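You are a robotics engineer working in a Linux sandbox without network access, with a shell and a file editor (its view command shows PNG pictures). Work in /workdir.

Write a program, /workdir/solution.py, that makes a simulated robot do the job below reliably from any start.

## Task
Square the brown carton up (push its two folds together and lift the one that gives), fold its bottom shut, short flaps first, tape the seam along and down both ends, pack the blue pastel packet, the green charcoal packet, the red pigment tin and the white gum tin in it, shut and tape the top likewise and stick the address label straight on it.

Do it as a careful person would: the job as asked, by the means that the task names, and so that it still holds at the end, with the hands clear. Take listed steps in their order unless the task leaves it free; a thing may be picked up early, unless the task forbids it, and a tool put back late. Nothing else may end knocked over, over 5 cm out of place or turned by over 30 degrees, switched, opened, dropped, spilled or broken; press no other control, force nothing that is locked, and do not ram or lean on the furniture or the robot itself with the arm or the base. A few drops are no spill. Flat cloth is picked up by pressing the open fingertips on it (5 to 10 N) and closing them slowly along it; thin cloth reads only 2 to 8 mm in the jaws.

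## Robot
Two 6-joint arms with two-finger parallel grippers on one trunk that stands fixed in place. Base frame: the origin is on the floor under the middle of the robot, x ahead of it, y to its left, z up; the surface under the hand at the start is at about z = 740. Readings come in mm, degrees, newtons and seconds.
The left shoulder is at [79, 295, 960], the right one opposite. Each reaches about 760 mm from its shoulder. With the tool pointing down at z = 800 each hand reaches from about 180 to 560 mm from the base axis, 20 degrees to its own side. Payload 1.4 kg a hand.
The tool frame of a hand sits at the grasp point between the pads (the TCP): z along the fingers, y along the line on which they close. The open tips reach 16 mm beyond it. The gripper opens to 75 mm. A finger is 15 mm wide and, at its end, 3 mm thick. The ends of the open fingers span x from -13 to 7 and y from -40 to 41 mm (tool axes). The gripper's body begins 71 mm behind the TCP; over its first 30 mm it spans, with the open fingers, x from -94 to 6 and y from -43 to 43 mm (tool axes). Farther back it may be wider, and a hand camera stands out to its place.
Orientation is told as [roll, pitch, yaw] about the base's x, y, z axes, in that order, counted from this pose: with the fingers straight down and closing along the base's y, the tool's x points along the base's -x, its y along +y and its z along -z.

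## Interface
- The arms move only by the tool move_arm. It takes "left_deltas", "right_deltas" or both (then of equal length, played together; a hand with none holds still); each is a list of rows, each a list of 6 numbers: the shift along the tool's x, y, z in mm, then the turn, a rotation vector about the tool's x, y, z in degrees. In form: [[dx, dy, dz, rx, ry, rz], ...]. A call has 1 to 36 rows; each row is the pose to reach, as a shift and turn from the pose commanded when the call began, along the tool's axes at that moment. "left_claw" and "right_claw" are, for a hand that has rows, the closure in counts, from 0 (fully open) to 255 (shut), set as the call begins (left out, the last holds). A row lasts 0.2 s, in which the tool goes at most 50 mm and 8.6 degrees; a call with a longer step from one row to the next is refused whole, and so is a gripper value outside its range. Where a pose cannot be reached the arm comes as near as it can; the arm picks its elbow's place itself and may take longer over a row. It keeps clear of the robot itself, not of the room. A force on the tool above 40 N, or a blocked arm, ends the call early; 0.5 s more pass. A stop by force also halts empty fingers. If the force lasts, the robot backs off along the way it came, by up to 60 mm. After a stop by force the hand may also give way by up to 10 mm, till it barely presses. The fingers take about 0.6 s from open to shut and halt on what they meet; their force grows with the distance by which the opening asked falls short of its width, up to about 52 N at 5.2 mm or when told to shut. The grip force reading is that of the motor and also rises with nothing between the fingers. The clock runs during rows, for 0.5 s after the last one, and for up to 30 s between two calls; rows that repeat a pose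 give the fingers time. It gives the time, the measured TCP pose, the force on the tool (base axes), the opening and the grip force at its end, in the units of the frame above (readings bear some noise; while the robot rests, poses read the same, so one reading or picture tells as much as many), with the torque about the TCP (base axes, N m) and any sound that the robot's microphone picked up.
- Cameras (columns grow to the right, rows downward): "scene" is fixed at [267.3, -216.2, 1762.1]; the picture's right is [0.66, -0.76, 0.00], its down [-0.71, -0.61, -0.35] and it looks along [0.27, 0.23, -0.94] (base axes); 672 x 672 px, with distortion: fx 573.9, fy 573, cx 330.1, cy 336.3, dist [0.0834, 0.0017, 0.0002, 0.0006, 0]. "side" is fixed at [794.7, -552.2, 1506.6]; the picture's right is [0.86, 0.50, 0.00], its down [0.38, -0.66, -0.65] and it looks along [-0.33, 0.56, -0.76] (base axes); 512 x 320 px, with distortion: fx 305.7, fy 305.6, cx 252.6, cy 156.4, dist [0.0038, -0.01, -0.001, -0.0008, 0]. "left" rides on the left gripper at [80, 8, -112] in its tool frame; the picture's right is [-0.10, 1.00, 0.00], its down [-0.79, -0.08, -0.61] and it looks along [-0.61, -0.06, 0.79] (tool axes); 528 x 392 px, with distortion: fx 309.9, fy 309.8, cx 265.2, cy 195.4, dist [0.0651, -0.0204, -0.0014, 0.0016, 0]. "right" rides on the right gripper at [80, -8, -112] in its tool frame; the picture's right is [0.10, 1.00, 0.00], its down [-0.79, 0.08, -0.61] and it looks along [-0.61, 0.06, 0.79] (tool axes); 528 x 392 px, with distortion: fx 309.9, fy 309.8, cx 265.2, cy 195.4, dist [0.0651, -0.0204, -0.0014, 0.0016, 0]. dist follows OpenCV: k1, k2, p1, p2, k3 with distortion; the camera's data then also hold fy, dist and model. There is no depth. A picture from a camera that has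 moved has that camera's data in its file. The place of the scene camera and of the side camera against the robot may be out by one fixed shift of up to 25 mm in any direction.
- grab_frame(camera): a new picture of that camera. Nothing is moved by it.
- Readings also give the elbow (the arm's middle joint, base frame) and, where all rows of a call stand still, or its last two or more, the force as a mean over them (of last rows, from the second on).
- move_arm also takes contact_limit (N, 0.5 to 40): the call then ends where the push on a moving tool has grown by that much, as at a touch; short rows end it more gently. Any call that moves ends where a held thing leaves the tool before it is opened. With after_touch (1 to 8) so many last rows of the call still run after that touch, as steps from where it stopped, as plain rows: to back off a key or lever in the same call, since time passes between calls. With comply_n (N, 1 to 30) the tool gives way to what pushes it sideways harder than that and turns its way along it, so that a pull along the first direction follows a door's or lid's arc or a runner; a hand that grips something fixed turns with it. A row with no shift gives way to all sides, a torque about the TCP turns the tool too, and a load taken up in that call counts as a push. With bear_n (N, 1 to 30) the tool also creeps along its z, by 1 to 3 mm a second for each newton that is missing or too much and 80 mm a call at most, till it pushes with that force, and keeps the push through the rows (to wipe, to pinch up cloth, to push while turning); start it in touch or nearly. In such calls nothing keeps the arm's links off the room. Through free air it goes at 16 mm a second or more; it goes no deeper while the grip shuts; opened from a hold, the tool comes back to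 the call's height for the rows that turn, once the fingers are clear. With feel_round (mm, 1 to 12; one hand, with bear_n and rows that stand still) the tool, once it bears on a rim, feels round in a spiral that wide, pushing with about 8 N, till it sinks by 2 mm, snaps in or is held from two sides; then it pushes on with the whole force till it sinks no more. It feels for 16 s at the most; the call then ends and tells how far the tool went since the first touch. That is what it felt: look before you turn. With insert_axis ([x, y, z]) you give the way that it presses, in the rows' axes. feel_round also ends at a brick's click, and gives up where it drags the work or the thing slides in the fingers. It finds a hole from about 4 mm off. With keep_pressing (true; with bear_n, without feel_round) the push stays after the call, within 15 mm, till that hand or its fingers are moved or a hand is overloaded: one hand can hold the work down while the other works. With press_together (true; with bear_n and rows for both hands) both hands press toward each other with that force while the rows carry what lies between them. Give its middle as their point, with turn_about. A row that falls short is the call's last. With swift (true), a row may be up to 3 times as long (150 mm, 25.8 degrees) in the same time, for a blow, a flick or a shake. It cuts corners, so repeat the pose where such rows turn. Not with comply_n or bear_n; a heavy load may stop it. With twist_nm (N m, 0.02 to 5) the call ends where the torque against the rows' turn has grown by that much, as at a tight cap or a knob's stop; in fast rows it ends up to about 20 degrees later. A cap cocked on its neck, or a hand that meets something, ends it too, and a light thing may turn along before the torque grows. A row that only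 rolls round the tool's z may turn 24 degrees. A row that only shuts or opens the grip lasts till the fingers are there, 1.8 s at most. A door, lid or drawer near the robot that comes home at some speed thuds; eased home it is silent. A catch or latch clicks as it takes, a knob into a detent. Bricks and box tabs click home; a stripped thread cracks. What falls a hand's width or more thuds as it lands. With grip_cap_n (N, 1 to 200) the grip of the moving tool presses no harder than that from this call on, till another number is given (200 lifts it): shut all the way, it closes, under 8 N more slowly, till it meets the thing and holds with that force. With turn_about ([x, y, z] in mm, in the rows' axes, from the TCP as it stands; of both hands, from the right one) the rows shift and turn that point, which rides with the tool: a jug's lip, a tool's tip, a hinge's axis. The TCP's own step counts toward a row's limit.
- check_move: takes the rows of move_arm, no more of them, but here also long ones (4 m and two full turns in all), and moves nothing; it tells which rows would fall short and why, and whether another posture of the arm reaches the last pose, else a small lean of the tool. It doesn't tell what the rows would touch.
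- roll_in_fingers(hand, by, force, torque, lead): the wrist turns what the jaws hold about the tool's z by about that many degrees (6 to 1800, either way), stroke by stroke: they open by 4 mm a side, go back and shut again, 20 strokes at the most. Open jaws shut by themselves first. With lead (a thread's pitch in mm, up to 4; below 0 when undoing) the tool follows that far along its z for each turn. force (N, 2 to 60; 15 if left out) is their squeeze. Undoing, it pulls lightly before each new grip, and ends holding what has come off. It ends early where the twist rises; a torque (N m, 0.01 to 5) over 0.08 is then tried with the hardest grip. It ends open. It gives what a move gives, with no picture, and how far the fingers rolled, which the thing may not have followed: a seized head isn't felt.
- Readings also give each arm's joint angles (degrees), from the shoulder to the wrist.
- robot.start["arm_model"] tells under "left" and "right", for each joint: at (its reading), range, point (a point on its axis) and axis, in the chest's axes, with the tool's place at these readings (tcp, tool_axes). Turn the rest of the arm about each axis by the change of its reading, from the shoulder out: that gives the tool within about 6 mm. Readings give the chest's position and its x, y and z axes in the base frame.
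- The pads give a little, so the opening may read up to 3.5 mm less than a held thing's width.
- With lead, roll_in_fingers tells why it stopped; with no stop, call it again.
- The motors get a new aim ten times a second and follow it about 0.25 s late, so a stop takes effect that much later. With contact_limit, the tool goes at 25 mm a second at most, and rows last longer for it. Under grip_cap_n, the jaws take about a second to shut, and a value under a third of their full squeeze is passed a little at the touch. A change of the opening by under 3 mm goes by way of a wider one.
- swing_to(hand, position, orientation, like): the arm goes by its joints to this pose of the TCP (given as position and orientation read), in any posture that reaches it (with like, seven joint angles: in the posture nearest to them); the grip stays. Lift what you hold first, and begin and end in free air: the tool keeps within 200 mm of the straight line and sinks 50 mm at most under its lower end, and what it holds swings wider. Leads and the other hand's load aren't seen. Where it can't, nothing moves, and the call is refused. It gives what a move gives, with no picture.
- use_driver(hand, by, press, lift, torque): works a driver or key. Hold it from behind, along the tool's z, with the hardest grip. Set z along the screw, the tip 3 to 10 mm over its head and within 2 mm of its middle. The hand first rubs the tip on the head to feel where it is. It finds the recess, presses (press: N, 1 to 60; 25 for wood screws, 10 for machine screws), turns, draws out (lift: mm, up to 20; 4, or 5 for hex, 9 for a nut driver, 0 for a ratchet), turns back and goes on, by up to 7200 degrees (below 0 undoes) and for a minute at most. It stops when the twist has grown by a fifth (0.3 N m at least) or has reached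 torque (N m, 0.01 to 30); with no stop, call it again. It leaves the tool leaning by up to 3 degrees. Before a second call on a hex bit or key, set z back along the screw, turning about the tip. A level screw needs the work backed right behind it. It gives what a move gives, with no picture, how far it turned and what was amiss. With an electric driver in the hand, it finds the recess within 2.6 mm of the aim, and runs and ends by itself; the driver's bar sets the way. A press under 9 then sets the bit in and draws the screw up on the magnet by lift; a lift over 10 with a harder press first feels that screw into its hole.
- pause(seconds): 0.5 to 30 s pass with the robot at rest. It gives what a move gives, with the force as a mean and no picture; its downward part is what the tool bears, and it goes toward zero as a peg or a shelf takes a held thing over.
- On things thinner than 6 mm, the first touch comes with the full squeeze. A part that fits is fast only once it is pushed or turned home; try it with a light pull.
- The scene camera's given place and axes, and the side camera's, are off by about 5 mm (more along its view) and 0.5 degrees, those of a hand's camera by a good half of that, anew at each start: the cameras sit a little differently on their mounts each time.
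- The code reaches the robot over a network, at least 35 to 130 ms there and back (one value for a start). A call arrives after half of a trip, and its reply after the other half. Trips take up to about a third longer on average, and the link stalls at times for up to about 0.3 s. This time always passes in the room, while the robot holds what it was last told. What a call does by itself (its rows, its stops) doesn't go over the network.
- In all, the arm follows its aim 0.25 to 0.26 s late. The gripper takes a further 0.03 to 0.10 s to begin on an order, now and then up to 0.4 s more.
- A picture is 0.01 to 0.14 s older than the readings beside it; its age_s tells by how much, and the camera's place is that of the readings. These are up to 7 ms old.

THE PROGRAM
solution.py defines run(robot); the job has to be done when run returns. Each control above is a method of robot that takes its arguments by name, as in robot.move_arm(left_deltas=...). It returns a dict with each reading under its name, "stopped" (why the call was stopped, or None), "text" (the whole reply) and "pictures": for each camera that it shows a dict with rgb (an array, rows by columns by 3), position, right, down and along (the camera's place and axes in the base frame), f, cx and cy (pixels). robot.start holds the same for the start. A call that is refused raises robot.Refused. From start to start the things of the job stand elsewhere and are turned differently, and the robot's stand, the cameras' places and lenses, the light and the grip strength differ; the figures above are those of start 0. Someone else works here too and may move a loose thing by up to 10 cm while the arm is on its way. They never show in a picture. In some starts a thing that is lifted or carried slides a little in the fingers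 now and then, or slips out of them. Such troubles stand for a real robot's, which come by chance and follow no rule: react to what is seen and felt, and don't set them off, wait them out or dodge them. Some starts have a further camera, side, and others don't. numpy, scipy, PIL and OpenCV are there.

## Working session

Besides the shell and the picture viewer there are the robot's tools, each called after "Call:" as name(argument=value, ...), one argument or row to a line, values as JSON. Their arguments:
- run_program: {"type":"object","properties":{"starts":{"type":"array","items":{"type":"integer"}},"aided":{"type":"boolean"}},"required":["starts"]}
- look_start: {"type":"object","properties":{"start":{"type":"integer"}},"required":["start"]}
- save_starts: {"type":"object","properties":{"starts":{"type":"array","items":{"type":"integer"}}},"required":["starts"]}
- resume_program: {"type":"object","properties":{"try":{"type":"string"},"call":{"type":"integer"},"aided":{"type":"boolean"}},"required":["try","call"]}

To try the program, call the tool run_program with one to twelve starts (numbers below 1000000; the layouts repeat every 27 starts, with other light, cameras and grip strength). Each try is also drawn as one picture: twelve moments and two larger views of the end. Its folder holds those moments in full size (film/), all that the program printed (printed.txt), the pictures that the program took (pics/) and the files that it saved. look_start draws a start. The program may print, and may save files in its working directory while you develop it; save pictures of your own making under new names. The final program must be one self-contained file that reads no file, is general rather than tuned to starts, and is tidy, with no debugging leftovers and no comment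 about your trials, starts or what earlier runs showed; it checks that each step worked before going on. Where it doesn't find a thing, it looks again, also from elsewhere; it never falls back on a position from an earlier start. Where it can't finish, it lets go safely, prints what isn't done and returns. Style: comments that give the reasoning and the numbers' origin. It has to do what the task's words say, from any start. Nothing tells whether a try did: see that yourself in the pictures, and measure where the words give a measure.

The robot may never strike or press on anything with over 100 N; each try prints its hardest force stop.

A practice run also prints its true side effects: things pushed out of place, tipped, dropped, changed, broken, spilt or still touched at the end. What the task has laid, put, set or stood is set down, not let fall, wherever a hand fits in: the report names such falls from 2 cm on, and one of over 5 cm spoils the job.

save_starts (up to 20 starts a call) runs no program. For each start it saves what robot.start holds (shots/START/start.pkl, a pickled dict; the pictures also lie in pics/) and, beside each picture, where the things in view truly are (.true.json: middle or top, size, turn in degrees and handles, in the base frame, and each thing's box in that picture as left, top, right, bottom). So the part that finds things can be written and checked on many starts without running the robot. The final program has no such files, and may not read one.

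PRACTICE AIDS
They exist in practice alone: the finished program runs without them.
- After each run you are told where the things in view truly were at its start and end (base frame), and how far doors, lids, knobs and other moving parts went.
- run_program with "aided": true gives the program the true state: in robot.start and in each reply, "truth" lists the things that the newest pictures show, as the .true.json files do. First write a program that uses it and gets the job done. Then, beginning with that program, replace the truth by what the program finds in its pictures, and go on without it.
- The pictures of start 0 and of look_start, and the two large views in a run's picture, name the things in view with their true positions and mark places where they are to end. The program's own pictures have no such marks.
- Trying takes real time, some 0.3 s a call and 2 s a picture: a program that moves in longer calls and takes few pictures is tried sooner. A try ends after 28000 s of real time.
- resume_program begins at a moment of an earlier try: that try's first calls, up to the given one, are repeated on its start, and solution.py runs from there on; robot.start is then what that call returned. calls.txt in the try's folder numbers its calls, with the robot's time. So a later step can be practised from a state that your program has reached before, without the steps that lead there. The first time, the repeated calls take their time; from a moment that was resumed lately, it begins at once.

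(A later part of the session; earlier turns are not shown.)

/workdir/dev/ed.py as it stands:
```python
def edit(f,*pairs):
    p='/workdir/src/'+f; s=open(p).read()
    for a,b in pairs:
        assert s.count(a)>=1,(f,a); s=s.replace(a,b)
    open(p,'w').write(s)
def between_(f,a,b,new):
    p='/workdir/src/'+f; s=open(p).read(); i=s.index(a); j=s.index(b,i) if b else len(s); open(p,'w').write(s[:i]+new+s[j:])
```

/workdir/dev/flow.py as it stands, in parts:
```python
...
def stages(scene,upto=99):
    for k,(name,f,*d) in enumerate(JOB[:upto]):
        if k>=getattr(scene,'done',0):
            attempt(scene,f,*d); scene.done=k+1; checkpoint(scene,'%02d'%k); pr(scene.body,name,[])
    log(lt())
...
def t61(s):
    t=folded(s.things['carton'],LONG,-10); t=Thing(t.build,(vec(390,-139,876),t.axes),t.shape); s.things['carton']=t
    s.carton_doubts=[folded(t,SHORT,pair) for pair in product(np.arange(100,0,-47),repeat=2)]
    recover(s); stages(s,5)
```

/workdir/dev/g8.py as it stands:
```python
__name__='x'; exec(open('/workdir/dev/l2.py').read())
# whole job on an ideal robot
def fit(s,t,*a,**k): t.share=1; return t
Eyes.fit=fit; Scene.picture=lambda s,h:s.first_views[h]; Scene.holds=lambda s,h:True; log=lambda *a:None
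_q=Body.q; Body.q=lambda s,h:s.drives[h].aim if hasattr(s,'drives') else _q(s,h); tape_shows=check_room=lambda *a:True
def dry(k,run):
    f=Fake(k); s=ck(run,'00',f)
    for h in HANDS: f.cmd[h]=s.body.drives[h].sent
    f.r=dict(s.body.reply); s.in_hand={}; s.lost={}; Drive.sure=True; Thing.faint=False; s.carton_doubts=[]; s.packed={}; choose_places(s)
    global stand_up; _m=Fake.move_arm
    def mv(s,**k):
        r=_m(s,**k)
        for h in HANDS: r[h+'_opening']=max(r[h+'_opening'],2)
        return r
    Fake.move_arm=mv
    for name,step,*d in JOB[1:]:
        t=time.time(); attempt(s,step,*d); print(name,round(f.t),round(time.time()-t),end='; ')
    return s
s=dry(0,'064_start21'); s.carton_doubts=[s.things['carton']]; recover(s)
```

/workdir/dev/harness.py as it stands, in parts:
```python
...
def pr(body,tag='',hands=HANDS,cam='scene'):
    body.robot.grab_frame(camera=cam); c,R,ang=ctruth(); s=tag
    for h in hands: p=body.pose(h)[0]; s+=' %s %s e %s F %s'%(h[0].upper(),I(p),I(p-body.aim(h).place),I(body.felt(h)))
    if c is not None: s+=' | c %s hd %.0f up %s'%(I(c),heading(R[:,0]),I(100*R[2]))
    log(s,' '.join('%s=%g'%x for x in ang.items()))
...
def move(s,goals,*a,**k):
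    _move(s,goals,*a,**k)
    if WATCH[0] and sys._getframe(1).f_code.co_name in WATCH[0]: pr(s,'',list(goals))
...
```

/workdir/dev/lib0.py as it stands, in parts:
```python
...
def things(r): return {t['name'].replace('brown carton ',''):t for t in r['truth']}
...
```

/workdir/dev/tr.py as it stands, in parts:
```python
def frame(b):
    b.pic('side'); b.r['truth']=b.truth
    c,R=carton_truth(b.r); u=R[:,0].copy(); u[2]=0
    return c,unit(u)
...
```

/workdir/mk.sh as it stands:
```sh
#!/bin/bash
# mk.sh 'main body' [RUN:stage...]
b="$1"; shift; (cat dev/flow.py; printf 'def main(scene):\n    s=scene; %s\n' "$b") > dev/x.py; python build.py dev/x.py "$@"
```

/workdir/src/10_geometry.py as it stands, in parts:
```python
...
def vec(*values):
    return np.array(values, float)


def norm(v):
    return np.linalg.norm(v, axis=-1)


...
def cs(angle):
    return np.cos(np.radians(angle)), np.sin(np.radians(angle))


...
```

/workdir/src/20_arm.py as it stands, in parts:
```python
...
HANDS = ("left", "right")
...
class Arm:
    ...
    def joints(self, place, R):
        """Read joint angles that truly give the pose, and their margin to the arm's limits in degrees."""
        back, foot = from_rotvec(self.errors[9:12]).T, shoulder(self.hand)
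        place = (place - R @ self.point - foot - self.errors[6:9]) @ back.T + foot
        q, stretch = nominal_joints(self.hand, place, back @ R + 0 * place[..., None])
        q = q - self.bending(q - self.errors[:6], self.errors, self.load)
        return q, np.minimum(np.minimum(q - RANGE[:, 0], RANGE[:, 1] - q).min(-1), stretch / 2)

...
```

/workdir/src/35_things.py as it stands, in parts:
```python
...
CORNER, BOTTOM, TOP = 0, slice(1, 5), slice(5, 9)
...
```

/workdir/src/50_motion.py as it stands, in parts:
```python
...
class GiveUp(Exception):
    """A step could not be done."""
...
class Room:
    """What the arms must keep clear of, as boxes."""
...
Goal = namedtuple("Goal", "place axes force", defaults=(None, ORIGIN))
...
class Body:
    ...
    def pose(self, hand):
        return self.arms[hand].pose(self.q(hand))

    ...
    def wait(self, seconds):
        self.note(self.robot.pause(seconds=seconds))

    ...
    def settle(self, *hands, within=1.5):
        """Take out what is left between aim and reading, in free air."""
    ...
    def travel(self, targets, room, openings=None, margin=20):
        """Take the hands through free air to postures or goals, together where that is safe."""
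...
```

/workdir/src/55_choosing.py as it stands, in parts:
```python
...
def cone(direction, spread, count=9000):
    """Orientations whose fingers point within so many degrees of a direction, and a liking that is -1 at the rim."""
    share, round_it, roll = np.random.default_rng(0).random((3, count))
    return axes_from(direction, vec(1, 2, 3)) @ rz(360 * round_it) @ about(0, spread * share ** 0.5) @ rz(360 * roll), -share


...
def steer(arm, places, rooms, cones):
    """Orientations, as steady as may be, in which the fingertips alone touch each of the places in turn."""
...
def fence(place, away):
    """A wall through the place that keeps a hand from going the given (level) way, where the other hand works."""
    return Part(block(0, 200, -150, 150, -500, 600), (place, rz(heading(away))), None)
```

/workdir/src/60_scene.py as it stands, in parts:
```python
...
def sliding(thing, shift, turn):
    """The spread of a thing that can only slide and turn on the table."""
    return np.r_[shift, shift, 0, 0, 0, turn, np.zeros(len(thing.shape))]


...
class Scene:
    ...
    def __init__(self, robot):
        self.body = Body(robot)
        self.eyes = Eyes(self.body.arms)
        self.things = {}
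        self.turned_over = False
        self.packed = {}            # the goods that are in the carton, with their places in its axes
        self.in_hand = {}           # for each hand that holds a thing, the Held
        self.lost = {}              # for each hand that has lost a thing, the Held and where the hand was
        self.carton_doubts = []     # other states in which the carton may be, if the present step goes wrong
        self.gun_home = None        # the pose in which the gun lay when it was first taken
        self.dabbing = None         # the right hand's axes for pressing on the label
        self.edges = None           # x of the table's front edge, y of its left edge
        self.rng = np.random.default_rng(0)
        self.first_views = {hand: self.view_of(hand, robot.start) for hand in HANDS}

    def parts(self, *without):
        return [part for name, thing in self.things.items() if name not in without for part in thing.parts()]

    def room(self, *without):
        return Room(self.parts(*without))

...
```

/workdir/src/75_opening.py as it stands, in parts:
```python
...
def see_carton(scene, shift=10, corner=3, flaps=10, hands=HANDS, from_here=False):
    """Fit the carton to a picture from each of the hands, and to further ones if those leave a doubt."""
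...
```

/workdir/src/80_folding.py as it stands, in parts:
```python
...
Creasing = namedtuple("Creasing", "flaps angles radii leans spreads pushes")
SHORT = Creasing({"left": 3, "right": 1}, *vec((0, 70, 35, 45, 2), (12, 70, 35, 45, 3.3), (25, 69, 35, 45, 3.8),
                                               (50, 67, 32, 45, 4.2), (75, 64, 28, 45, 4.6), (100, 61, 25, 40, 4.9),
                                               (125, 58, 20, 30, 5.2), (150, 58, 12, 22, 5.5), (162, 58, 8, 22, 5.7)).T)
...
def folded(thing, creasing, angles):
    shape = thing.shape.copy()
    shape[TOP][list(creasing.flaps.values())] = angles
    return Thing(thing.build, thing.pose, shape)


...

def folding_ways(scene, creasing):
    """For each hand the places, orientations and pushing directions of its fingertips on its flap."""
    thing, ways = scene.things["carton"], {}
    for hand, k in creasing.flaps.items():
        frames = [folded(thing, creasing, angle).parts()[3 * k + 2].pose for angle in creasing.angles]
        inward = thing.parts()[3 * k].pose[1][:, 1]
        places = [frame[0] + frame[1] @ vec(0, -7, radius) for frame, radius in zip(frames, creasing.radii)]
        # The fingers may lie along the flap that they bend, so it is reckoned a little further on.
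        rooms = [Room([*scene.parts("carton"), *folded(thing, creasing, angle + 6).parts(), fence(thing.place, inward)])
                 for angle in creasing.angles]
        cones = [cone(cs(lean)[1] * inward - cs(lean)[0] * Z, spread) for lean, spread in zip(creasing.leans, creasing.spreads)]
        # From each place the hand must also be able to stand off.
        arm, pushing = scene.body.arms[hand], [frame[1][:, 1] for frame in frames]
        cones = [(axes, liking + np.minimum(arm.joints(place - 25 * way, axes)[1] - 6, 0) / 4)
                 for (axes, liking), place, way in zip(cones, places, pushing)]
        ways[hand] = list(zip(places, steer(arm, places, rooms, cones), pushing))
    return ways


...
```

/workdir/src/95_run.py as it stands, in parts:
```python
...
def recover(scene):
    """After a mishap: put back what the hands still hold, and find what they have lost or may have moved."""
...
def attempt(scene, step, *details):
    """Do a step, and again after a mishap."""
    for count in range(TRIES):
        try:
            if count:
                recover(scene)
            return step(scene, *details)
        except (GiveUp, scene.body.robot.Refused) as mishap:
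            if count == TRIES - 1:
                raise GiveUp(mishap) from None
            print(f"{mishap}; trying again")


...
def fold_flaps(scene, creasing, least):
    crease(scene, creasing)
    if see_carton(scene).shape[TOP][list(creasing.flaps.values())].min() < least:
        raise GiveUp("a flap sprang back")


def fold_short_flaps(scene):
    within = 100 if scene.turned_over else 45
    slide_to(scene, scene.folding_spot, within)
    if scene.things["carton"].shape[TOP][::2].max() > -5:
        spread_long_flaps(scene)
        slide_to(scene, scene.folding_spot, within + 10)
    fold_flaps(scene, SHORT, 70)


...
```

```bash
cd /workdir; cat > /tmp/e3.py <<'EOF'
exec(open('/workdir/dev/ed.py').read())
between_('80_folding.py','def folding_ways',None,'''def backed(creasing):
    """How a hand holds its wall, just under the hinge, while the other one bends the opposite flap."""
    still = 0 * creasing.angles
    return Creasing(creasing.flaps, still, still - 16, still + 55, still + 45, creasing.pushes * cs(creasing.angles)[0].clip(min=0))


def folding_way(scene, hand, creasing):
    """The places, orientations and pushing directions of a hand's fingertips on its flap."""
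    thing, arm, k = scene.things["carton"], scene.body.arms[hand], creasing.flaps[hand]
    frames = [folded(thing, creasing, angle).parts()[3 * k + 2].pose for angle in creasing.angles]
    inward, pushing = thing.parts()[3 * k].pose[1][:, 1], [frame[1][:, 1] for frame in frames]
    places = [frame[0] + frame[1] @ vec(0, -7, radius) for frame, radius in zip(frames, creasing.radii)]
    # The fingers may lie along the flap that they bend, so it is reckoned a little further on.
    rooms = [Room([*scene.parts("carton"), *folded(thing, creasing, angle + 6).parts(), fence(thing.place, inward)])
             for angle in creasing.angles]
    cones = [cone(cs(lean)[1] * inward - cs(lean)[0] * Z, spread) for lean, spread in zip(creasing.leans, creasing.spreads)]
    # From each place the hand must also be able to stand off.
    cones = [(axes, liking + np.minimum(arm.joints(place - 25 * way, axes)[1] - 6, 0) / 4)
             for (axes, liking), place, way in zip(cones, places, pushing)]
    return list(zip(places, steer(arm, places, rooms, cones), pushing))


def crease(scene, creasing, backing=None):
    """Bend two opposite flaps at once, so that the two pushes cancel, and hold them till the creases have set.

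    With a backing hand, the other flap alone is bent, as far as that goes without drawing the carton back.
    """
    body, thing, angles = scene.body, scene.things["carton"], creasing.angles
    plans = {hand: backed(creasing) if hand == backing else creasing for hand in HANDS}
    ways = {hand: folding_way(scene, hand, plan) for hand, plan in plans.items()}
    rest, last = 0.62 * angles[-1], np.searchsorted(angles, 125) if backing else len(angles) - 1

    def at(hand, k, share=0, extra=0, gap=0):
        place, axes, inward = ways[hand][k]
        return Goal(place - gap * inward, axes, (share * plans[hand].pushes[k] + extra) * inward)

    def withdraw(ks):
        body.move({hand: [*[at(hand, k, 0.4 * (angles[k] > rest + 10), gap=4) for k in ks], at(hand, ks[-1], gap=25)]
                   for hand in HANDS}, rows=3)

    # A flap may lean outward, or be bent part of the way already.
    folds = {hand: min(thing.shape[TOP][k], 0 if backing else 60) for hand, k in creasing.flaps.items()}
    firsts = {hand: max(0, np.searchsorted(angles, fold) - 1) for hand, fold in folds.items()}
    body.travel({hand: at(hand, k, gap=20 + 1.2 * max(0, -folds[hand])) for hand, k in firsts.items()},
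                scene.room(), dict.fromkeys(HANDS, 0))
    body.settle(*HANDS)
    scene.carton_doubts = [folded(thing, creasing, pair) for pair in product(np.arange(rest, 0, -47), repeat=2)]
    body.move({hand: at(hand, k, gap=5) for hand, k in firsts.items()}, rows=3)
    extras, first = np.zeros(2), min(firsts.values())
    for stage in range(first + 1, last + 2):
        # A flap that is further on than the other is pressed at once, to keep the carton from sliding.
        ks = [min(max(stage, k + 2 * (k > first)), last) for k in firsts.values()]
        # The stiffness of the board is not known beforehand: what the hands lag behind is made up for.
        for _ in range(3):
            body.move({hand: at(hand, k, 1, extra) for hand, k, extra in zip(HANDS, ks, extras)}, rows=4)
            lags = np.array([ways[hand][k][0] - body.pose(hand)[0] for hand, k in zip(HANDS, ks)])
            behind = (lags * [ways[hand][k][2] for hand, k in zip(HANDS, ks)]).sum(1)
            extras += np.clip(0.1 * behind + 0.05 * behind.mean(), -2, 2)
            if behind.max() < 16 or angles[min(ks)] > 55:
                break
        if norm(lags).max() > 34:
            withdraw(range(max(ks))[::-1])
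            raise GiveUp("the flaps do not give")
    body.wait(5)
    withdraw([k for k in range(last)[::-1] if backing or angles[k] > rest - 30])
    scene.things["carton"] = scene.carton_doubts[-1 if backing else 0]
''')
edit('95_run.py',('''    fold_flaps(scene, SHORT, 70)
''','''    if scene.retrying:
        # With one flap in already, nothing would meet the push on the other, and the carton would slide away.
        for hand in HANDS:
            crease(scene, SHORT, backing=hand)
            see_carton(scene)
    fold_flaps(scene, SHORT, 70)
'''),('''        try:
            if count:
''','''        scene.retrying = count > 0
        try:
            if scene.retrying:
'''))
edit('60_scene.py',('''        self.packed = {} ''','''        self.retrying = False       # whether the present step has gone wrong before
        self.packed = {} '''))
edit('../dev/flow.py',("    recover(s); stages(s,5)","    recover(s); s.retrying=True; fold_short_flaps(s); pr(s.body,'end',[])"))
EOF
python /tmp/e3.py; grep -n "folding_ways" src/* dev/flow.py dev/g8.py; ./mk.sh "t=s.body.reply['time_s']; WATCH[0]=('crease','drag'); t61(s)" 082_start61:03
```

```text
resume 082_start61 call 140 t 262.2
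```

Call:
resume_program(
  try="082_start61",
  call=168,
  aided=true,
)

```text
start 61: the program ran to its end; ended at 356 s after 16 calls; force stops 0; side effects: none; picture: runs/087_start61/film.png
truly, at the start (base frame, mm): brown carton middle [405.0, -65.0, 742.0], turned -90.0 degrees; blue pastel packet middle [365.0, 145.0, 752.0], turned -87.0 degrees; brown carton inside top [360.0, -65.0, 828.0], turned -90.0 degrees; green charcoal packet middle [285.0, 150.0, 751.0], turned -94.0 degrees; red pigment tin middle [587.0, 13.0, 761.0], turned -66.0 degrees; white gum tin middle [331.0, 257.0, 758.0], turned -75.0 degrees; address label middle [570.0, 155.0, 815.0], turned -90.0 degrees; brown carton front bottom flap middle [311.0, -65.0, 742.0], turned to 0.0 degrees (shut 90.0, open 0.0); brown carton left bottom flap middle [315.0, -30.0, 749.0], turned to 0.0 degrees (shut 90.0, open 0.0); brown carton back bottom flap middle [311.0, -235.0, 752.0], turned to 0.0 degrees (shut 90.0, open 0.0); brown carton left wall middle [405.0, -30.0, 749.0], turned to 2.0 degrees (shut 90.0, open 0.0); brown carton back wall middle [405.0, -235.0, 752.0], turned to 178.0 degrees (shut 90.0, open 0.0); brown carton front top flap middle [499.0, -65.0, 742.0], turned to 0.0 degrees (shut 90.0, open 0.0); brown carton left top flap middle [495.0, -30.0, 749.0], turned to 0.0 degrees (shut 90.0, open 0.0); brown carton back top flap middle [499.0, -235.0, 752.0], turned to 0.0 degrees (shut 90.0, open 0.0); label feeder middle [596.0, 155.0, 777.0], turned -90.0 degrees
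truly, at the end (base frame, mm): brown carton middle [256.0, -405.0, 876.0], turned -48.0 degrees; blue pastel packet middle [309.0, 488.0, 752.0], turned 0.0 degrees; brown carton inside top [321.0, -348.0, 921.0], turned -48.0 degrees; green charcoal packet middle [452.0, 495.0, 751.0], turned 0.0 degrees; red pigment tin middle [488.0, 398.0, 761.0], turned -81.0 degrees; white gum tin middle [331.0, 257.0, 758.0], turned -75.0 degrees; address label middle [570.0, 155.0, 815.0], turned -90.0 degrees; brown carton left bottom flap middle [249.0, -267.0, 965.0], turned to 12.3 degrees (shut 90.0, open 0.0); brown carton left wall middle [243.0, -260.0, 876.0], turned to 87.0 degrees (shut 90.0, open 0.0); brown carton back bottom flap middle [395.0, -293.0, 970.0], turned to -6.7 degrees (shut 90.0, open 0.0); brown carton back wall middle [392.0, -296.0, 876.0], turned to 93.0 degrees (shut 90.0, open 0.0); brown carton left top flap middle [244.0, -260.0, 787.0], turned to 0.8 degrees (shut 90.0, open 0.0); brown carton front bottom flap middle [253.0, -409.0, 970.0], turned to -6.7 degrees (shut 90.0, open 0.0); brown carton right bottom flap middle [386.0, -418.0, 954.0], turned to 45.5 degrees (shut 90.0, open 0.0); brown carton back top flap middle [392.0, -297.0, 783.0], turned to 0.2 degrees (shut 90.0, open 0.0)
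truly, parts that move: brown carton front bottom flap turns from 90 (shut) to 0 (open) degrees: 0 at the start, -6.7 to 0 on the way, -6.7 at the end; brown carton left bottom flap turns from 90 (shut) to 0 (open) degrees: 0 at the start, 0 to 12.3 on the way, 12.3 at the end; brown carton back bottom flap turns from 90 (shut) to 0 (open) degrees: 0 at the start, -6.7 to 0 on the way, -6.7 at the end; brown carton left wall turns from 90 (shut) to 0 (open) degrees: 2 at the start, 2 to 87 on the way, 87 at the end; brown carton back wall turns from 90 (shut) to 0 (open) degrees: 178 at the start, 93 to 178 on the way, 93 at the end; brown carton front top flap turns from 90 (shut) to 0 (open) degrees: 0 at the start, 0 to 0.9 on the way, 0.9 at the end; brown carton left top flap turns from 90 (shut) to 0 (open) degrees: 0 at the start, 0 to 0.8 on the way, 0.8 at the end; brown carton back top flap turns from 90 (shut) to 0 (open) degrees: 0 at the start, 0 to 0.2 on the way, 0.2 at the end
FAILED at 355.5 <run_path>.GiveUp: no posture was found to press on the carton's left end
```

```bash
cd /workdir; grep -av " fit " runs/087_start61/log.txt | sed -E 's/ up [-0-9,]+//; s/ (btf|rtf|ftf|ltf|rw)=[-0-9.]+//g' | cut -c1-200 | head -60
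```

```text
322.1 > recover
327.9 > find_carton
328.7 agree left True [-0.4  0.7  0.2  0.3 -0.1 -0.4] [ 0.5 -1.1  1.8  1.1 -0.4  1.7]
329.5 agree right True [-0.1  0.6  0.   0.  -0.4 -0.2] [ 0.6 -0.8  0.1 -2.4  1.6  2.2]
355.5 > carry_carton
355.5 ! carry_carton no posture was found to press on the carton's left end
355.5 best_of:1190 < carrying_ways:1975 < carry_carton:1984 < slide_to:2014 < fold_short_flaps:2834 < t61:3035 < main:3037 < run:2946
```

Call:
resume_program(
  try="082_start61",
  call=163,
  aided=true,
)

```text
start 61: the program ran to its end; ended at 509 s after 110 calls; force stops 0; side effects: none; picture: runs/088_start61/film.png
truly, at the start (base frame, mm): brown carton middle [405.0, -65.0, 742.0], turned -90.0 degrees; blue pastel packet middle [365.0, 145.0, 752.0], turned -87.0 degrees; brown carton inside top [360.0, -65.0, 828.0], turned -90.0 degrees; green charcoal packet middle [285.0, 150.0, 751.0], turned -94.0 degrees; red pigment tin middle [587.0, 13.0, 761.0], turned -66.0 degrees; white gum tin middle [331.0, 257.0, 758.0], turned -75.0 degrees; address label middle [570.0, 155.0, 815.0], turned -90.0 degrees; brown carton front bottom flap middle [311.0, -65.0, 742.0], turned to 0.0 degrees (shut 90.0, open 0.0); brown carton left bottom flap middle [315.0, -30.0, 749.0], turned to 0.0 degrees (shut 90.0, open 0.0); brown carton back bottom flap middle [311.0, -235.0, 752.0], turned to 0.0 degrees (shut 90.0, open 0.0); brown carton left wall middle [405.0, -30.0, 749.0], turned to 2.0 degrees (shut 90.0, open 0.0); brown carton back wall middle [405.0, -235.0, 752.0], turned to 178.0 degrees (shut 90.0, open 0.0); brown carton front top flap middle [499.0, -65.0, 742.0], turned to 0.0 degrees (shut 90.0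, open 0.0); brown carton left top flap middle [495.0, -30.0, 749.0], turned to 0.0 degrees (shut 90.0, open 0.0); brown carton back top flap middle [499.0, -235.0, 752.0], turned to 0.0 degrees (shut 90.0, open 0.0); label feeder middle [596.0, 155.0, 777.0], turned -90.0 degrees
truly, at the end (base frame, mm): brown carton middle [309.0, -59.0, 876.0], turned -94.0 degrees; blue pastel packet middle [309.0, 488.0, 752.0], turned 0.0 degrees; brown carton inside top [396.0, -66.0, 921.0], turned -94.0 degrees; green charcoal packet middle [452.0, 495.0, 751.0], turned 0.0 degrees; red pigment tin middle [488.0, 398.0, 761.0], turned -81.0 degrees; white gum tin middle [331.0, 257.0, 758.0], turned -75.0 degrees; address label middle [570.0, 155.0, 815.0], turned -90.0 degrees; brown carton right bottom flap middle [391.0, -148.0, 915.0], turned to 101.3 degrees (shut 90.0, open 0.0); brown carton back bottom flap middle [487.0, -77.0, 970.0], turned to -6.6 degrees (shut 90.0, open 0.0); brown carton left bottom flap middle [401.0, 10.0, 920.0], turned to 94.8 degrees (shut 90.0, open 0.0); brown carton left wall middle [405.0, 53.0, 876.0], turned to 88.4 degrees (shut 90.0, open 0.0); brown carton front bottom flap middle [304.0, -59.0, 970.0], turned to -6.6 degrees (shut 90.0, open 0.0); brown carton right wall middle [387.0, -190.0, 876.0], turned to 88.4 degrees (shut 90.0, open 0.0); brown carton back wall middle [482.0, -77.0, 876.0], turned to 91.6 degrees (shut 90.0, open 0.0); brown carton left top flap middle [405.0, 53.0, 787.0], turned to 0.8 degrees (shut 90.0, open 0.0); brown carton right top flap middle [386.0, -190.0, 787.0], turned to -0.0 degrees (shut 90.0, open 0.0)
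truly, parts that move: brown carton front bottom flap turns from 90 (shut) to 0 (open) degrees: 0 at the start, -6.7 to 0 on the way, -6.6 at the end; brown carton left bottom flap turns from 90 (shut) to 0 (open) degrees: 0 at the start, 0 to 157.5 on the way, 94.8 at the end; brown carton back bottom flap turns from 90 (shut) to 0 (open) degrees: 0 at the start, -6.7 to 0 on the way, -6.6 at the end; brown carton left wall turns from 90 (shut) to 0 (open) degrees: 2 at the start, 2 to 88.5 on the way, 88.4 at the end; brown carton back wall turns from 90 (shut) to 0 (open) degrees: 178 at the start, 91.5 to 178 on the way, 91.6 at the end; brown carton front top flap turns from 90 (shut) to 0 (open) degrees: 0 at the start, 0 to 0.9 on the way, 0.8 at the end; brown carton left top flap turns from 90 (shut) to 0 (open) degrees: 0 at the start, 0 to 0.8 on the way, 0.8 at the end; brown carton back top flap turns from 90 (shut) to 0 (open) degrees: 0 at the start, 0 to 1 on the way, 1 at the end
```

```bash
cd /workdir; grep -av " fit " runs/088_start61/log.txt | sed -E 's/ up [-0-9,]+//; s/ (btf|rtf|ftf|ltf|rw|bbf|fbf)=[-0-9.]+//g' | cut -c1-200 | head -60
```

```text
311.5 > recover
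321.7 > find_carton
322.5 agree left True [-0.2 -1.5  0.1  0.   0.   0.1] [ 0.6 -0.3  0.1  2.4  1.6 -1. ]
323.3 agree right True [-0.7 -0.4  0.   0.  -0.3 -0.4] [ 0.9  0.3  1.1 -0.9  1.9 -0.3]
352.0 > carry_carton
390.6 > crease
403.4  L 391,35,906 e 1,1,-1 F 1,-2,-3 R 383,-236,992 e -2,-3,-1 F 1,1,-2 | c 393,-92,876 hd -91 lbf=12.3 lw=86.8 rbf=58.9
404.9  L 389,26,907 e -1,-4,0 F 1,-3,-2 R 388,-206,993 e 1,7,0 F 1,1,-1 | c 393,-93,876 hd -91 lbf=12.3 lw=86.7 rbf=58.9
406.3  L 389,26,907 e -1,-4,0 F 1,-3,-2 R 388,-192,989 e 1,6,0 F 1,2,-6 | c 393,-93,876 hd -91 lbf=12.3 lw=86.7 rbf=58.9
407.7  L 389,26,907 e 0,-3,0 F 1,-2,-2 R 387,-168,969 e -2,6,-3 F -1,1,0 | c 393,-94,877 hd -91 lbf=12.3 lw=86.7 rbf=58.9
409.1  L 391,28,906 e 1,-1,-1 F 1,-1,-2 R 388,-161,947 e -2,0,0 F 1,2,-7 | c 393,-94,877 hd -91 lbf=12.3 lw=86.7 rbf=71.1
410.5  L 392,30,904 e 2,0,-3 F 1,0,-2 R 388,-160,921 e -2,0,2 F 1,0,-4 | c 395,-94,877 hd -92 lbf=12.3 lw=87.8 rbf=96.7
411.9  L 392,30,903 e 2,0,-4 F 1,0,-2 R 388,-170,898 e -1,0,3 F 1,0,-9 | c 395,-96,876 hd -92 lbf=12.3 lw=87.7 rbf=120.9
413.4  L 392,30,903 e 2,0,-4 F 1,0,-2 R 390,-175,893 e 0,-5,-3 F 0,0,-7 | c 394,-112,876 hd -92 lbf=12.3 lw=87.5 rbf=119
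429.4 > crease
443.0  L 395,18,991 e 0,1,-2 F 0,-1,-1 R 386,-249,908 e 0,1,1 F 1,2,-1 | c 395,-113,876 hd -92 lbf=12.3 lw=87.7 rbf=70.5
444.4  L 396,-9,990 e 2,-7,-3 F 0,-3,-1 R 386,-239,911 e 0,6,4 F 1,4,-1 | c 396,-108,877 hd -92 lbf=19.4 lw=87.6 rbf=70.4
445.9  L 394,-17,986 e 1,0,-3 F 0,-3,-1 R 386,-239,910 e 0,7,3 F 1,3,0 | c 395,-107,876 hd -92 lbf=26.3 lw=87.8 rbf=70.4
447.3  L 392,-39,971 e 1,3,-1 F 0,-3,-2 R 386,-239,910 e 0,6,3 F 1,1,0 | c 395,-107,877 hd -92 lbf=46.4 lw=87.8 rbf=70.4
448.7  L 391,-53,946 e 1,1,-1 F 0,0,0 R 386,-241,910 e 0,4,3 F 0,-1,-1 | c 395,-107,876 hd -92 lbf=71.3 lw=87.8 rbf=70.4
450.1  L 391,-56,920 e 1,0,0 F 1,-2,-9 R 386,-244,907 e 0,1,0 F 0,-1,-1 | c 395,-107,876 hd -92 lbf=96.4 lw=87.8 rbf=70.4
451.6  L 385,-32,889 e -6,14,-6 F 1,2,-5 R 385,-245,907 e -1,0,0 F 0,-1,-1 | c 393,-76,877 hd -94 lbf=118.9 lw=87.6 rbf=70.3
453.1  L 383,-29,886 e -7,17,-10 F 1,0,-3 R 386,-246,906 e -1,-1,-1 F 0,-1,-1 | c 394,-70,876 hd -94 lbf=119.3 lw=87.4 rbf=70.3
470.6 > crease
481.1  L 395,4,976 e 1,2,1 F 2,-3,-7 R 378,-211,993 e -1,-2,0 F 1,1,-2 | c 394,-67,877 hd -94 lbf=70.4 lw=87.8 rbf=70.3
482.5  L 385,3,911 e -7,19,-8 F 2,-3,-10 R 384,-185,994 e 3,5,1 F 1,2,-2 | c 393,-67,876 hd -94 lbf=110.3 lw=87.8 rbf=70.3
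483.9  L 386,0,910 e -6,16,-9 F 1,-2,-6 R 384,-170,987 e 1,5,-1 F 1,2,-5 | c 393,-67,876 hd -94 lbf=110 lw=87.8 rbf=70.3
485.3  L 387,-2,910 e -4,13,-9 F 1,-2,-5 R 384,-147,968 e -1,3,-3 F 1,2,-6 | c 394,-67,876 hd -94 lbf=108.9 lw=87.8 rbf=70.3
486.9  L 389,-4,912 e -3,12,-8 F 1,-3,-4 R 385,-140,943 e -2,-2,-3 F 1,2,-7 | c 394,-68,876 hd -94 lbf=107.7 lw=87.9 rbf=72.3
488.4  L 392,-9,913 e 0,7,-6 F 1,-2,-3 R 386,-139,919 e -1,-3,0 F 1,1,-4 | c 394,-67,877 hd -94 lbf=105.2 lw=88 rbf=99.6
489.8  L 398,-8,907 e 5,-2,12 F 1,0,-2 R 387,-144,899 e 1,2,4 F 1,0,-9 | c 396,-68,876 hd -95 lbf=110 lw=88.5 rbf=121.2
491.2  L 397,-3,888 e 2,-13,12 F 0,1,-4 R 385,-161,879 e 1,1,2 F -1,-3,-3 | c 396,-68,876 hd -95 lbf=129.2 lw=88.5 rbf=147.7
492.6  L 394,19,873 e -2,-2,3 F 0,3,2 R 381,-176,870 e -2,-3,0 F 1,-3,-1 | c 396,-68,876 hd -95 lbf=153.8 lw=88.5 rbf=165.8
494.0  L 394,22,872 e -2,0,2 F 0,3,1 R 382,-178,870 e -1,-5,0 F 0,-2,-1 | c 396,-68,877 hd -95 lbf=156.5 lw=88.5 rbf=167.6
507.5 end | c 396,-68,877 hd -95 lbf=94.8 lw=88.4 rbf=101.3
```

```bash
cd /workdir; python - <<'EOF'
exec(open('/workdir/dev/ed.py').read())
edit('80_folding.py',("np.searchsorted(angles, 125) if backing","np.searchsorted(angles, 100) if backing"))
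EOF
./mk.sh "stages(s)"
```

```text
(no output)
```

Call:
run_program(
  starts=[68,69,70,71,72,73,74,75,76,77,78,79],
  aided=true,
)

```text
start 68: the program ran to its end; ended at 1349 s after 756 calls; force stops 0; side effects: none; picture: runs/089_start68/film.png
truly, at the start (base frame, mm): brown carton middle [493.0, -124.0, 742.0], turned -90.0 degrees; blue pastel packet middle [410.0, 220.0, 752.0], turned 149.0 degrees; brown carton inside top [448.0, -124.0, 828.0], turned -90.0 degrees; green charcoal packet middle [308.0, 154.0, 751.0], turned 74.0 degrees; red pigment tin middle [573.0, 207.0, 761.0], turned 168.0 degrees; white gum tin middle [539.0, 49.0, 758.0], turned -38.0 degrees; address label middle [620.0, 105.0, 815.0], turned -90.0 degrees; brown carton left bottom flap middle [403.0, -89.0, 749.0], turned to 0.0 degrees (shut 90.0, open 0.0); brown carton front bottom flap middle [399.0, -124.0, 742.0], turned to 0.0 degrees (shut 90.0, open 0.0); brown carton left wall middle [493.0, -89.0, 749.0], turned to 2.0 degrees (shut 90.0, open 0.0); brown carton back bottom flap middle [400.0, -294.0, 752.0], turned to 0.0 degrees (shut 90.0, open 0.0); brown carton right bottom flap middle [404.0, -329.0, 745.0], turned to -0.0 degrees (shut 90.0, open 0.0); brown carton back wall middle [494.0, -294.0, 752.0], turned to 178.0 degrees (shut 90.0, open 0.0); brown carton left top flap middle [583.0, -88.0, 749.0], turned to 0.0 degrees (shut 90.0, open 0.0); brown carton right wall middle [494.0, -329.0, 745.0], turned to 2.0 degrees (shut 90.0, open 0.0); brown carton front top flap middle [587.0, -123.0, 742.0], turned to 0.0 degrees (shut 90.0, open 0.0)
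truly, at the end (base frame, mm): brown carton middle [532.0, -98.0, 792.0], turned -39.0 degrees; blue pastel packet middle [508.0, -155.0, 758.0], turned 145.0 degrees; brown carton inside top [477.0, -166.0, 748.0], turned -39.0 degrees; green charcoal packet middle [469.0, -199.0, 758.0], turned -39.0 degrees; red pigment tin middle [499.0, -144.0, 790.0], turned 128.0 degrees; white gum tin middle [460.0, -193.0, 787.0], turned -79.0 degrees; address label middle [458.0, -192.0, 845.0], turned -129.0 degrees; brown carton back top flap middle [455.0, -204.0, 843.0], turned to 90.1 degrees (shut 90.0, open 0.0); brown carton back wall middle [427.0, -237.0, 792.0], turned to 92.3 degrees (shut 90.0, open 0.0); brown carton right top flap middle [540.0, -219.0, 833.0], turned to 98.1 degrees (shut 90.0, open 0.0); brown carton left top flap middle [419.0, -117.0, 834.0], turned to 97.1 degrees (shut 90.0, open 0.0); brown carton front top flap middle [505.0, -132.0, 843.0], turned to 90.2 degrees (shut 90.0, open 0.0); brown carton back bottom flap middle [455.0, -204.0, 742.0], turned to 90.0 degrees (shut 90.0, open 0.0); brown carton right wall middle [574.0, -245.0, 792.0], turned to 87.7 degrees (shut 90.0, open 0.0); brown carton left wall middle [385.0, -91.0, 792.0], turned to 87.7 degrees (shut 90.0, open 0.0); brown carton left bottom flap middle [420.0, -117.0, 745.0], turned to 89.7 degrees (shut 90.0, open 0.0)
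truly, parts that move: brown carton left bottom flap turns from 90 (shut) to 0 (open) degrees: 0 at the start, 0 to 161.6 on the way, 89.7 at the end; brown carton front bottom flap turns from 90 (shut) to 0 (open) degrees: 0 at the start, -8.1 to 90.4 on the way, 90 at the end; brown carton left wall turns from 90 (shut) to 0 (open) degrees: 2 at the start, 2 to 135 on the way, 87.7 at the end; brown carton back bottom flap turns from 90 (shut) to 0 (open) degrees: 0 at the start, -23 to 90.5 on the way, 90 at the end; brown carton right bottom flap turns from 90 (shut) to 0 (open) degrees: -0 at the start, -0 to 163.6 on the way, 89.7 at the end; brown carton back wall turns from 90 (shut) to 0 (open) degrees: 178 at the start, 45 to 178 on the way, 92.3 at the end; brown carton left top flap turns from 90 (shut) to 0 (open) degrees: 0 at the start, 0 to 160.8 on the way, 97.1 at the end; brown carton right wall turns from 90 (shut) to 0 (open) degrees: 2 at the start, 2 to 135 on the way, 87.7 at the end
the gun is not in the fingers; trying again

start 69: the program ran to its end; ended at 1539 s after 807 calls; force stops 0; side effects: none; picture: runs/089_start69/film.png
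truly, at the start (base frame, mm): brown carton middle [503.0, -73.0, 742.0], turned -83.0 degrees; blue pastel packet middle [523.0, 331.0, 752.0], turned 20.0 degrees; brown carton inside top [459.0, -78.0, 828.0], turned -83.0 degrees; green charcoal packet middle [421.0, 214.0, 751.0], turned -87.0 degrees; red pigment tin middle [560.0, 113.0, 761.0], turned 32.0 degrees; white gum tin middle [489.0, 229.0, 758.0], turned 30.0 degrees; address label middle [680.0, 152.0, 815.0], turned -95.0 degrees; brown carton left bottom flap middle [410.0, -49.0, 749.0], turned to 0.0 degrees (shut 90.0, open 0.0); brown carton front bottom flap middle [410.0, -84.0, 742.0], turned to 0.0 degrees (shut 90.0, open 0.0); brown carton back bottom flap middle [430.0, -253.0, 752.0], turned to 0.0 degrees (shut 90.0, open 0.0); brown carton left wall middle [499.0, -38.0, 749.0], turned to 2.0 degrees (shut 90.0, open 0.0); brown carton right bottom flap middle [438.0, -287.0, 745.0], turned to -0.0 degrees (shut 90.0, open 0.0); brown carton back wall middle [523.0, -242.0, 752.0], turned to 178.0 degrees (shut 90.0, open 0.0); brown carton right wall middle [527.0, -277.0, 745.0], turned to 2.0 degrees (shut 90.0, open 0.0); brown carton left top flap middle [588.0, -28.0, 749.0], turned to 0.0 degrees (shut 90.0, open 0.0); brown carton front top flap middle [596.0, -62.0, 742.0], turned to 0.0 degrees (shut 90.0, open 0.0)
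truly, at the end (base frame, mm): blue pastel packet middle [491.0, -76.0, 759.0], turned -46.0 degrees; brown carton inside top [483.0, -99.0, 748.0], turned -43.0 degrees; green charcoal packet middle [455.0, -129.0, 758.0], turned 138.0 degrees; red pigment tin middle [507.0, -76.0, 792.0], turned -9.0 degrees; white gum tin middle [461.0, -125.0, 787.0], turned -14.0 degrees; address label middle [462.0, -127.0, 845.0], turned -132.0 degrees; brown carton back top flap middle [458.0, -135.0, 843.0], turned to 90.1 degrees (shut 90.0, open 0.0); brown carton back wall middle [428.0, -167.0, 792.0], turned to 92.2 degrees (shut 90.0, open 0.0); brown carton right top flap middle [542.0, -156.0, 834.0], turned to 97.0 degrees (shut 90.0, open 0.0); brown carton left top flap middle [428.0, -46.0, 833.0], turned to 98.6 degrees (shut 90.0, open 0.0); brown carton back bottom flap middle [458.0, -135.0, 742.0], turned to 90.0 degrees (shut 90.0, open 0.0); brown carton front top flap middle [512.0, -67.0, 843.0], turned to 90.2 degrees (shut 90.0, open 0.0); brown carton left wall middle [395.0, -19.0, 792.0], turned to 87.8 degrees (shut 90.0, open 0.0); brown carton right wall middle [574.0, -184.0, 792.0], turned to 87.8 degrees (shut 90.0, open 0.0); brown carton right bottom flap middle [542.0, -156.0, 745.0], turned to 89.7 degrees (shut 90.0, open 0.0); brown carton left bottom flap middle [428.0, -47.0, 745.0], turned to 89.7 degrees (shut 90.0, open 0.0)
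truly, parts that move: brown carton left bottom flap turns from 90 (shut) to 0 (open) degrees: 0 at the start, 0 to 161.7 on the way, 89.7 at the end; brown carton front bottom flap turns from 90 (shut) to 0 (open) degrees: 0 at the start, -6.7 to 90.5 on the way, 90 at the end; brown carton back bottom flap turns from 90 (shut) to 0 (open) degrees: 0 at the start, -21.2 to 90.5 on the way, 90 at the end; brown carton left wall turns from 90 (shut) to 0 (open) degrees: 2 at the start, 2 to 135 on the way, 87.8 at the end; brown carton right bottom flap turns from 90 (shut) to 0 (open) degrees: -0 at the start, -0 to 165.1 on the way, 89.7 at the end; brown carton back wall turns from 90 (shut) to 0 (open) degrees: 178 at the start, 45 to 178 on the way, 92.2 at the end; brown carton right wall turns from 90 (shut) to 0 (open) degrees: 2 at the start, 2 to 135 on the way, 87.8 at the end; brown carton left top flap turns from 90 (shut) to 0 (open) degrees: 0 at the start, 0 to 163.5 on the way, 98.6 at the end
the roller did not come down the end wall; trying again

start 70: the program ran to its end; ended at 1301 s after 715 calls; force stops 0; side effects: none; picture: runs/089_start70/film.png
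truly, at the start (base frame, mm): brown carton middle [455.0, -15.0, 742.0], turned -90.0 degrees; blue pastel packet middle [415.0, 195.0, 752.0], turned -87.0 degrees; brown carton inside top [410.0, -15.0, 828.0], turned -90.0 degrees; green charcoal packet middle [352.0, 282.0, 751.0], turned -3.0 degrees; red pigment tin middle [295.0, 161.0, 761.0], turned 75.0 degrees; white gum tin middle [539.0, 209.0, 758.0], turned 145.0 degrees; address label middle [620.0, 205.0, 815.0], turned -90.0 degrees; brown carton front bottom flap middle [361.0, -15.0, 742.0], turned to 0.0 degrees (shut 90.0, open 0.0); brown carton left bottom flap middle [365.0, 20.0, 749.0], turned to 0.0 degrees (shut 90.0, open 0.0); brown carton back bottom flap middle [361.0, -185.0, 752.0], turned to 0.0 degrees (shut 90.0, open 0.0); brown carton right bottom flap middle [365.0, -220.0, 745.0], turned to -0.0 degrees (shut 90.0, open 0.0); brown carton left wall middle [455.0, 20.0, 749.0], turned to 2.0 degrees (shut 90.0, open 0.0); brown carton back wall middle [455.0, -185.0, 752.0], turned to 178.0 degrees (shut 90.0, open 0.0); brown carton right wall middle [455.0, -220.0, 745.0], turned to 2.0 degrees (shut 90.0, open 0.0); brown carton left top flap middle [545.0, 20.0, 749.0], turned to 0.0 degrees (shut 90.0, open 0.0); brown carton front top flap middle [549.0, -15.0, 742.0], turned to 0.0 degrees (shut 90.0, open 0.0)
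truly, at the end (base frame, mm): brown carton middle [528.0, 5.0, 792.0], turned -40.0 degrees; blue pastel packet middle [513.0, -45.0, 758.0], turned 142.0 degrees; brown carton inside top [472.0, -62.0, 748.0], turned -40.0 degrees; green charcoal packet middle [465.0, -96.0, 758.0], turned -38.0 degrees; red pigment tin middle [497.0, -35.0, 790.0], turned 36.0 degrees; white gum tin middle [449.0, -90.0, 787.0], turned 110.0 degrees; address label middle [448.0, -90.0, 845.0], turned -130.0 degrees; brown carton right top flap middle [533.0, -114.0, 839.0], turned to 89.7 degrees (shut 90.0, open 0.0); brown carton back top flap middle [447.0, -97.0, 843.0], turned to 89.9 degrees (shut 90.0, open 0.0); brown carton front top flap middle [500.0, -28.0, 844.0], turned to 89.1 degrees (shut 90.0, open 0.0); brown carton right wall middle [567.0, -141.0, 792.0], turned to 88.7 degrees (shut 90.0, open 0.0); brown carton back wall middle [419.0, -130.0, 792.0], turned to 91.3 degrees (shut 90.0, open 0.0); brown carton right bottom flap middle [533.0, -114.0, 745.0], turned to 89.7 degrees (shut 90.0, open 0.0); brown carton left top flap middle [413.0, -11.0, 830.0], turned to 101.8 degrees (shut 90.0, open 0.0); brown carton back bottom flap middle [447.0, -97.0, 742.0], turned to 90.0 degrees (shut 90.0, open 0.0); brown carton front bottom flap middle [500.0, -28.0, 742.0], turned to 90.0 degrees (shut 90.0, open 0.0)
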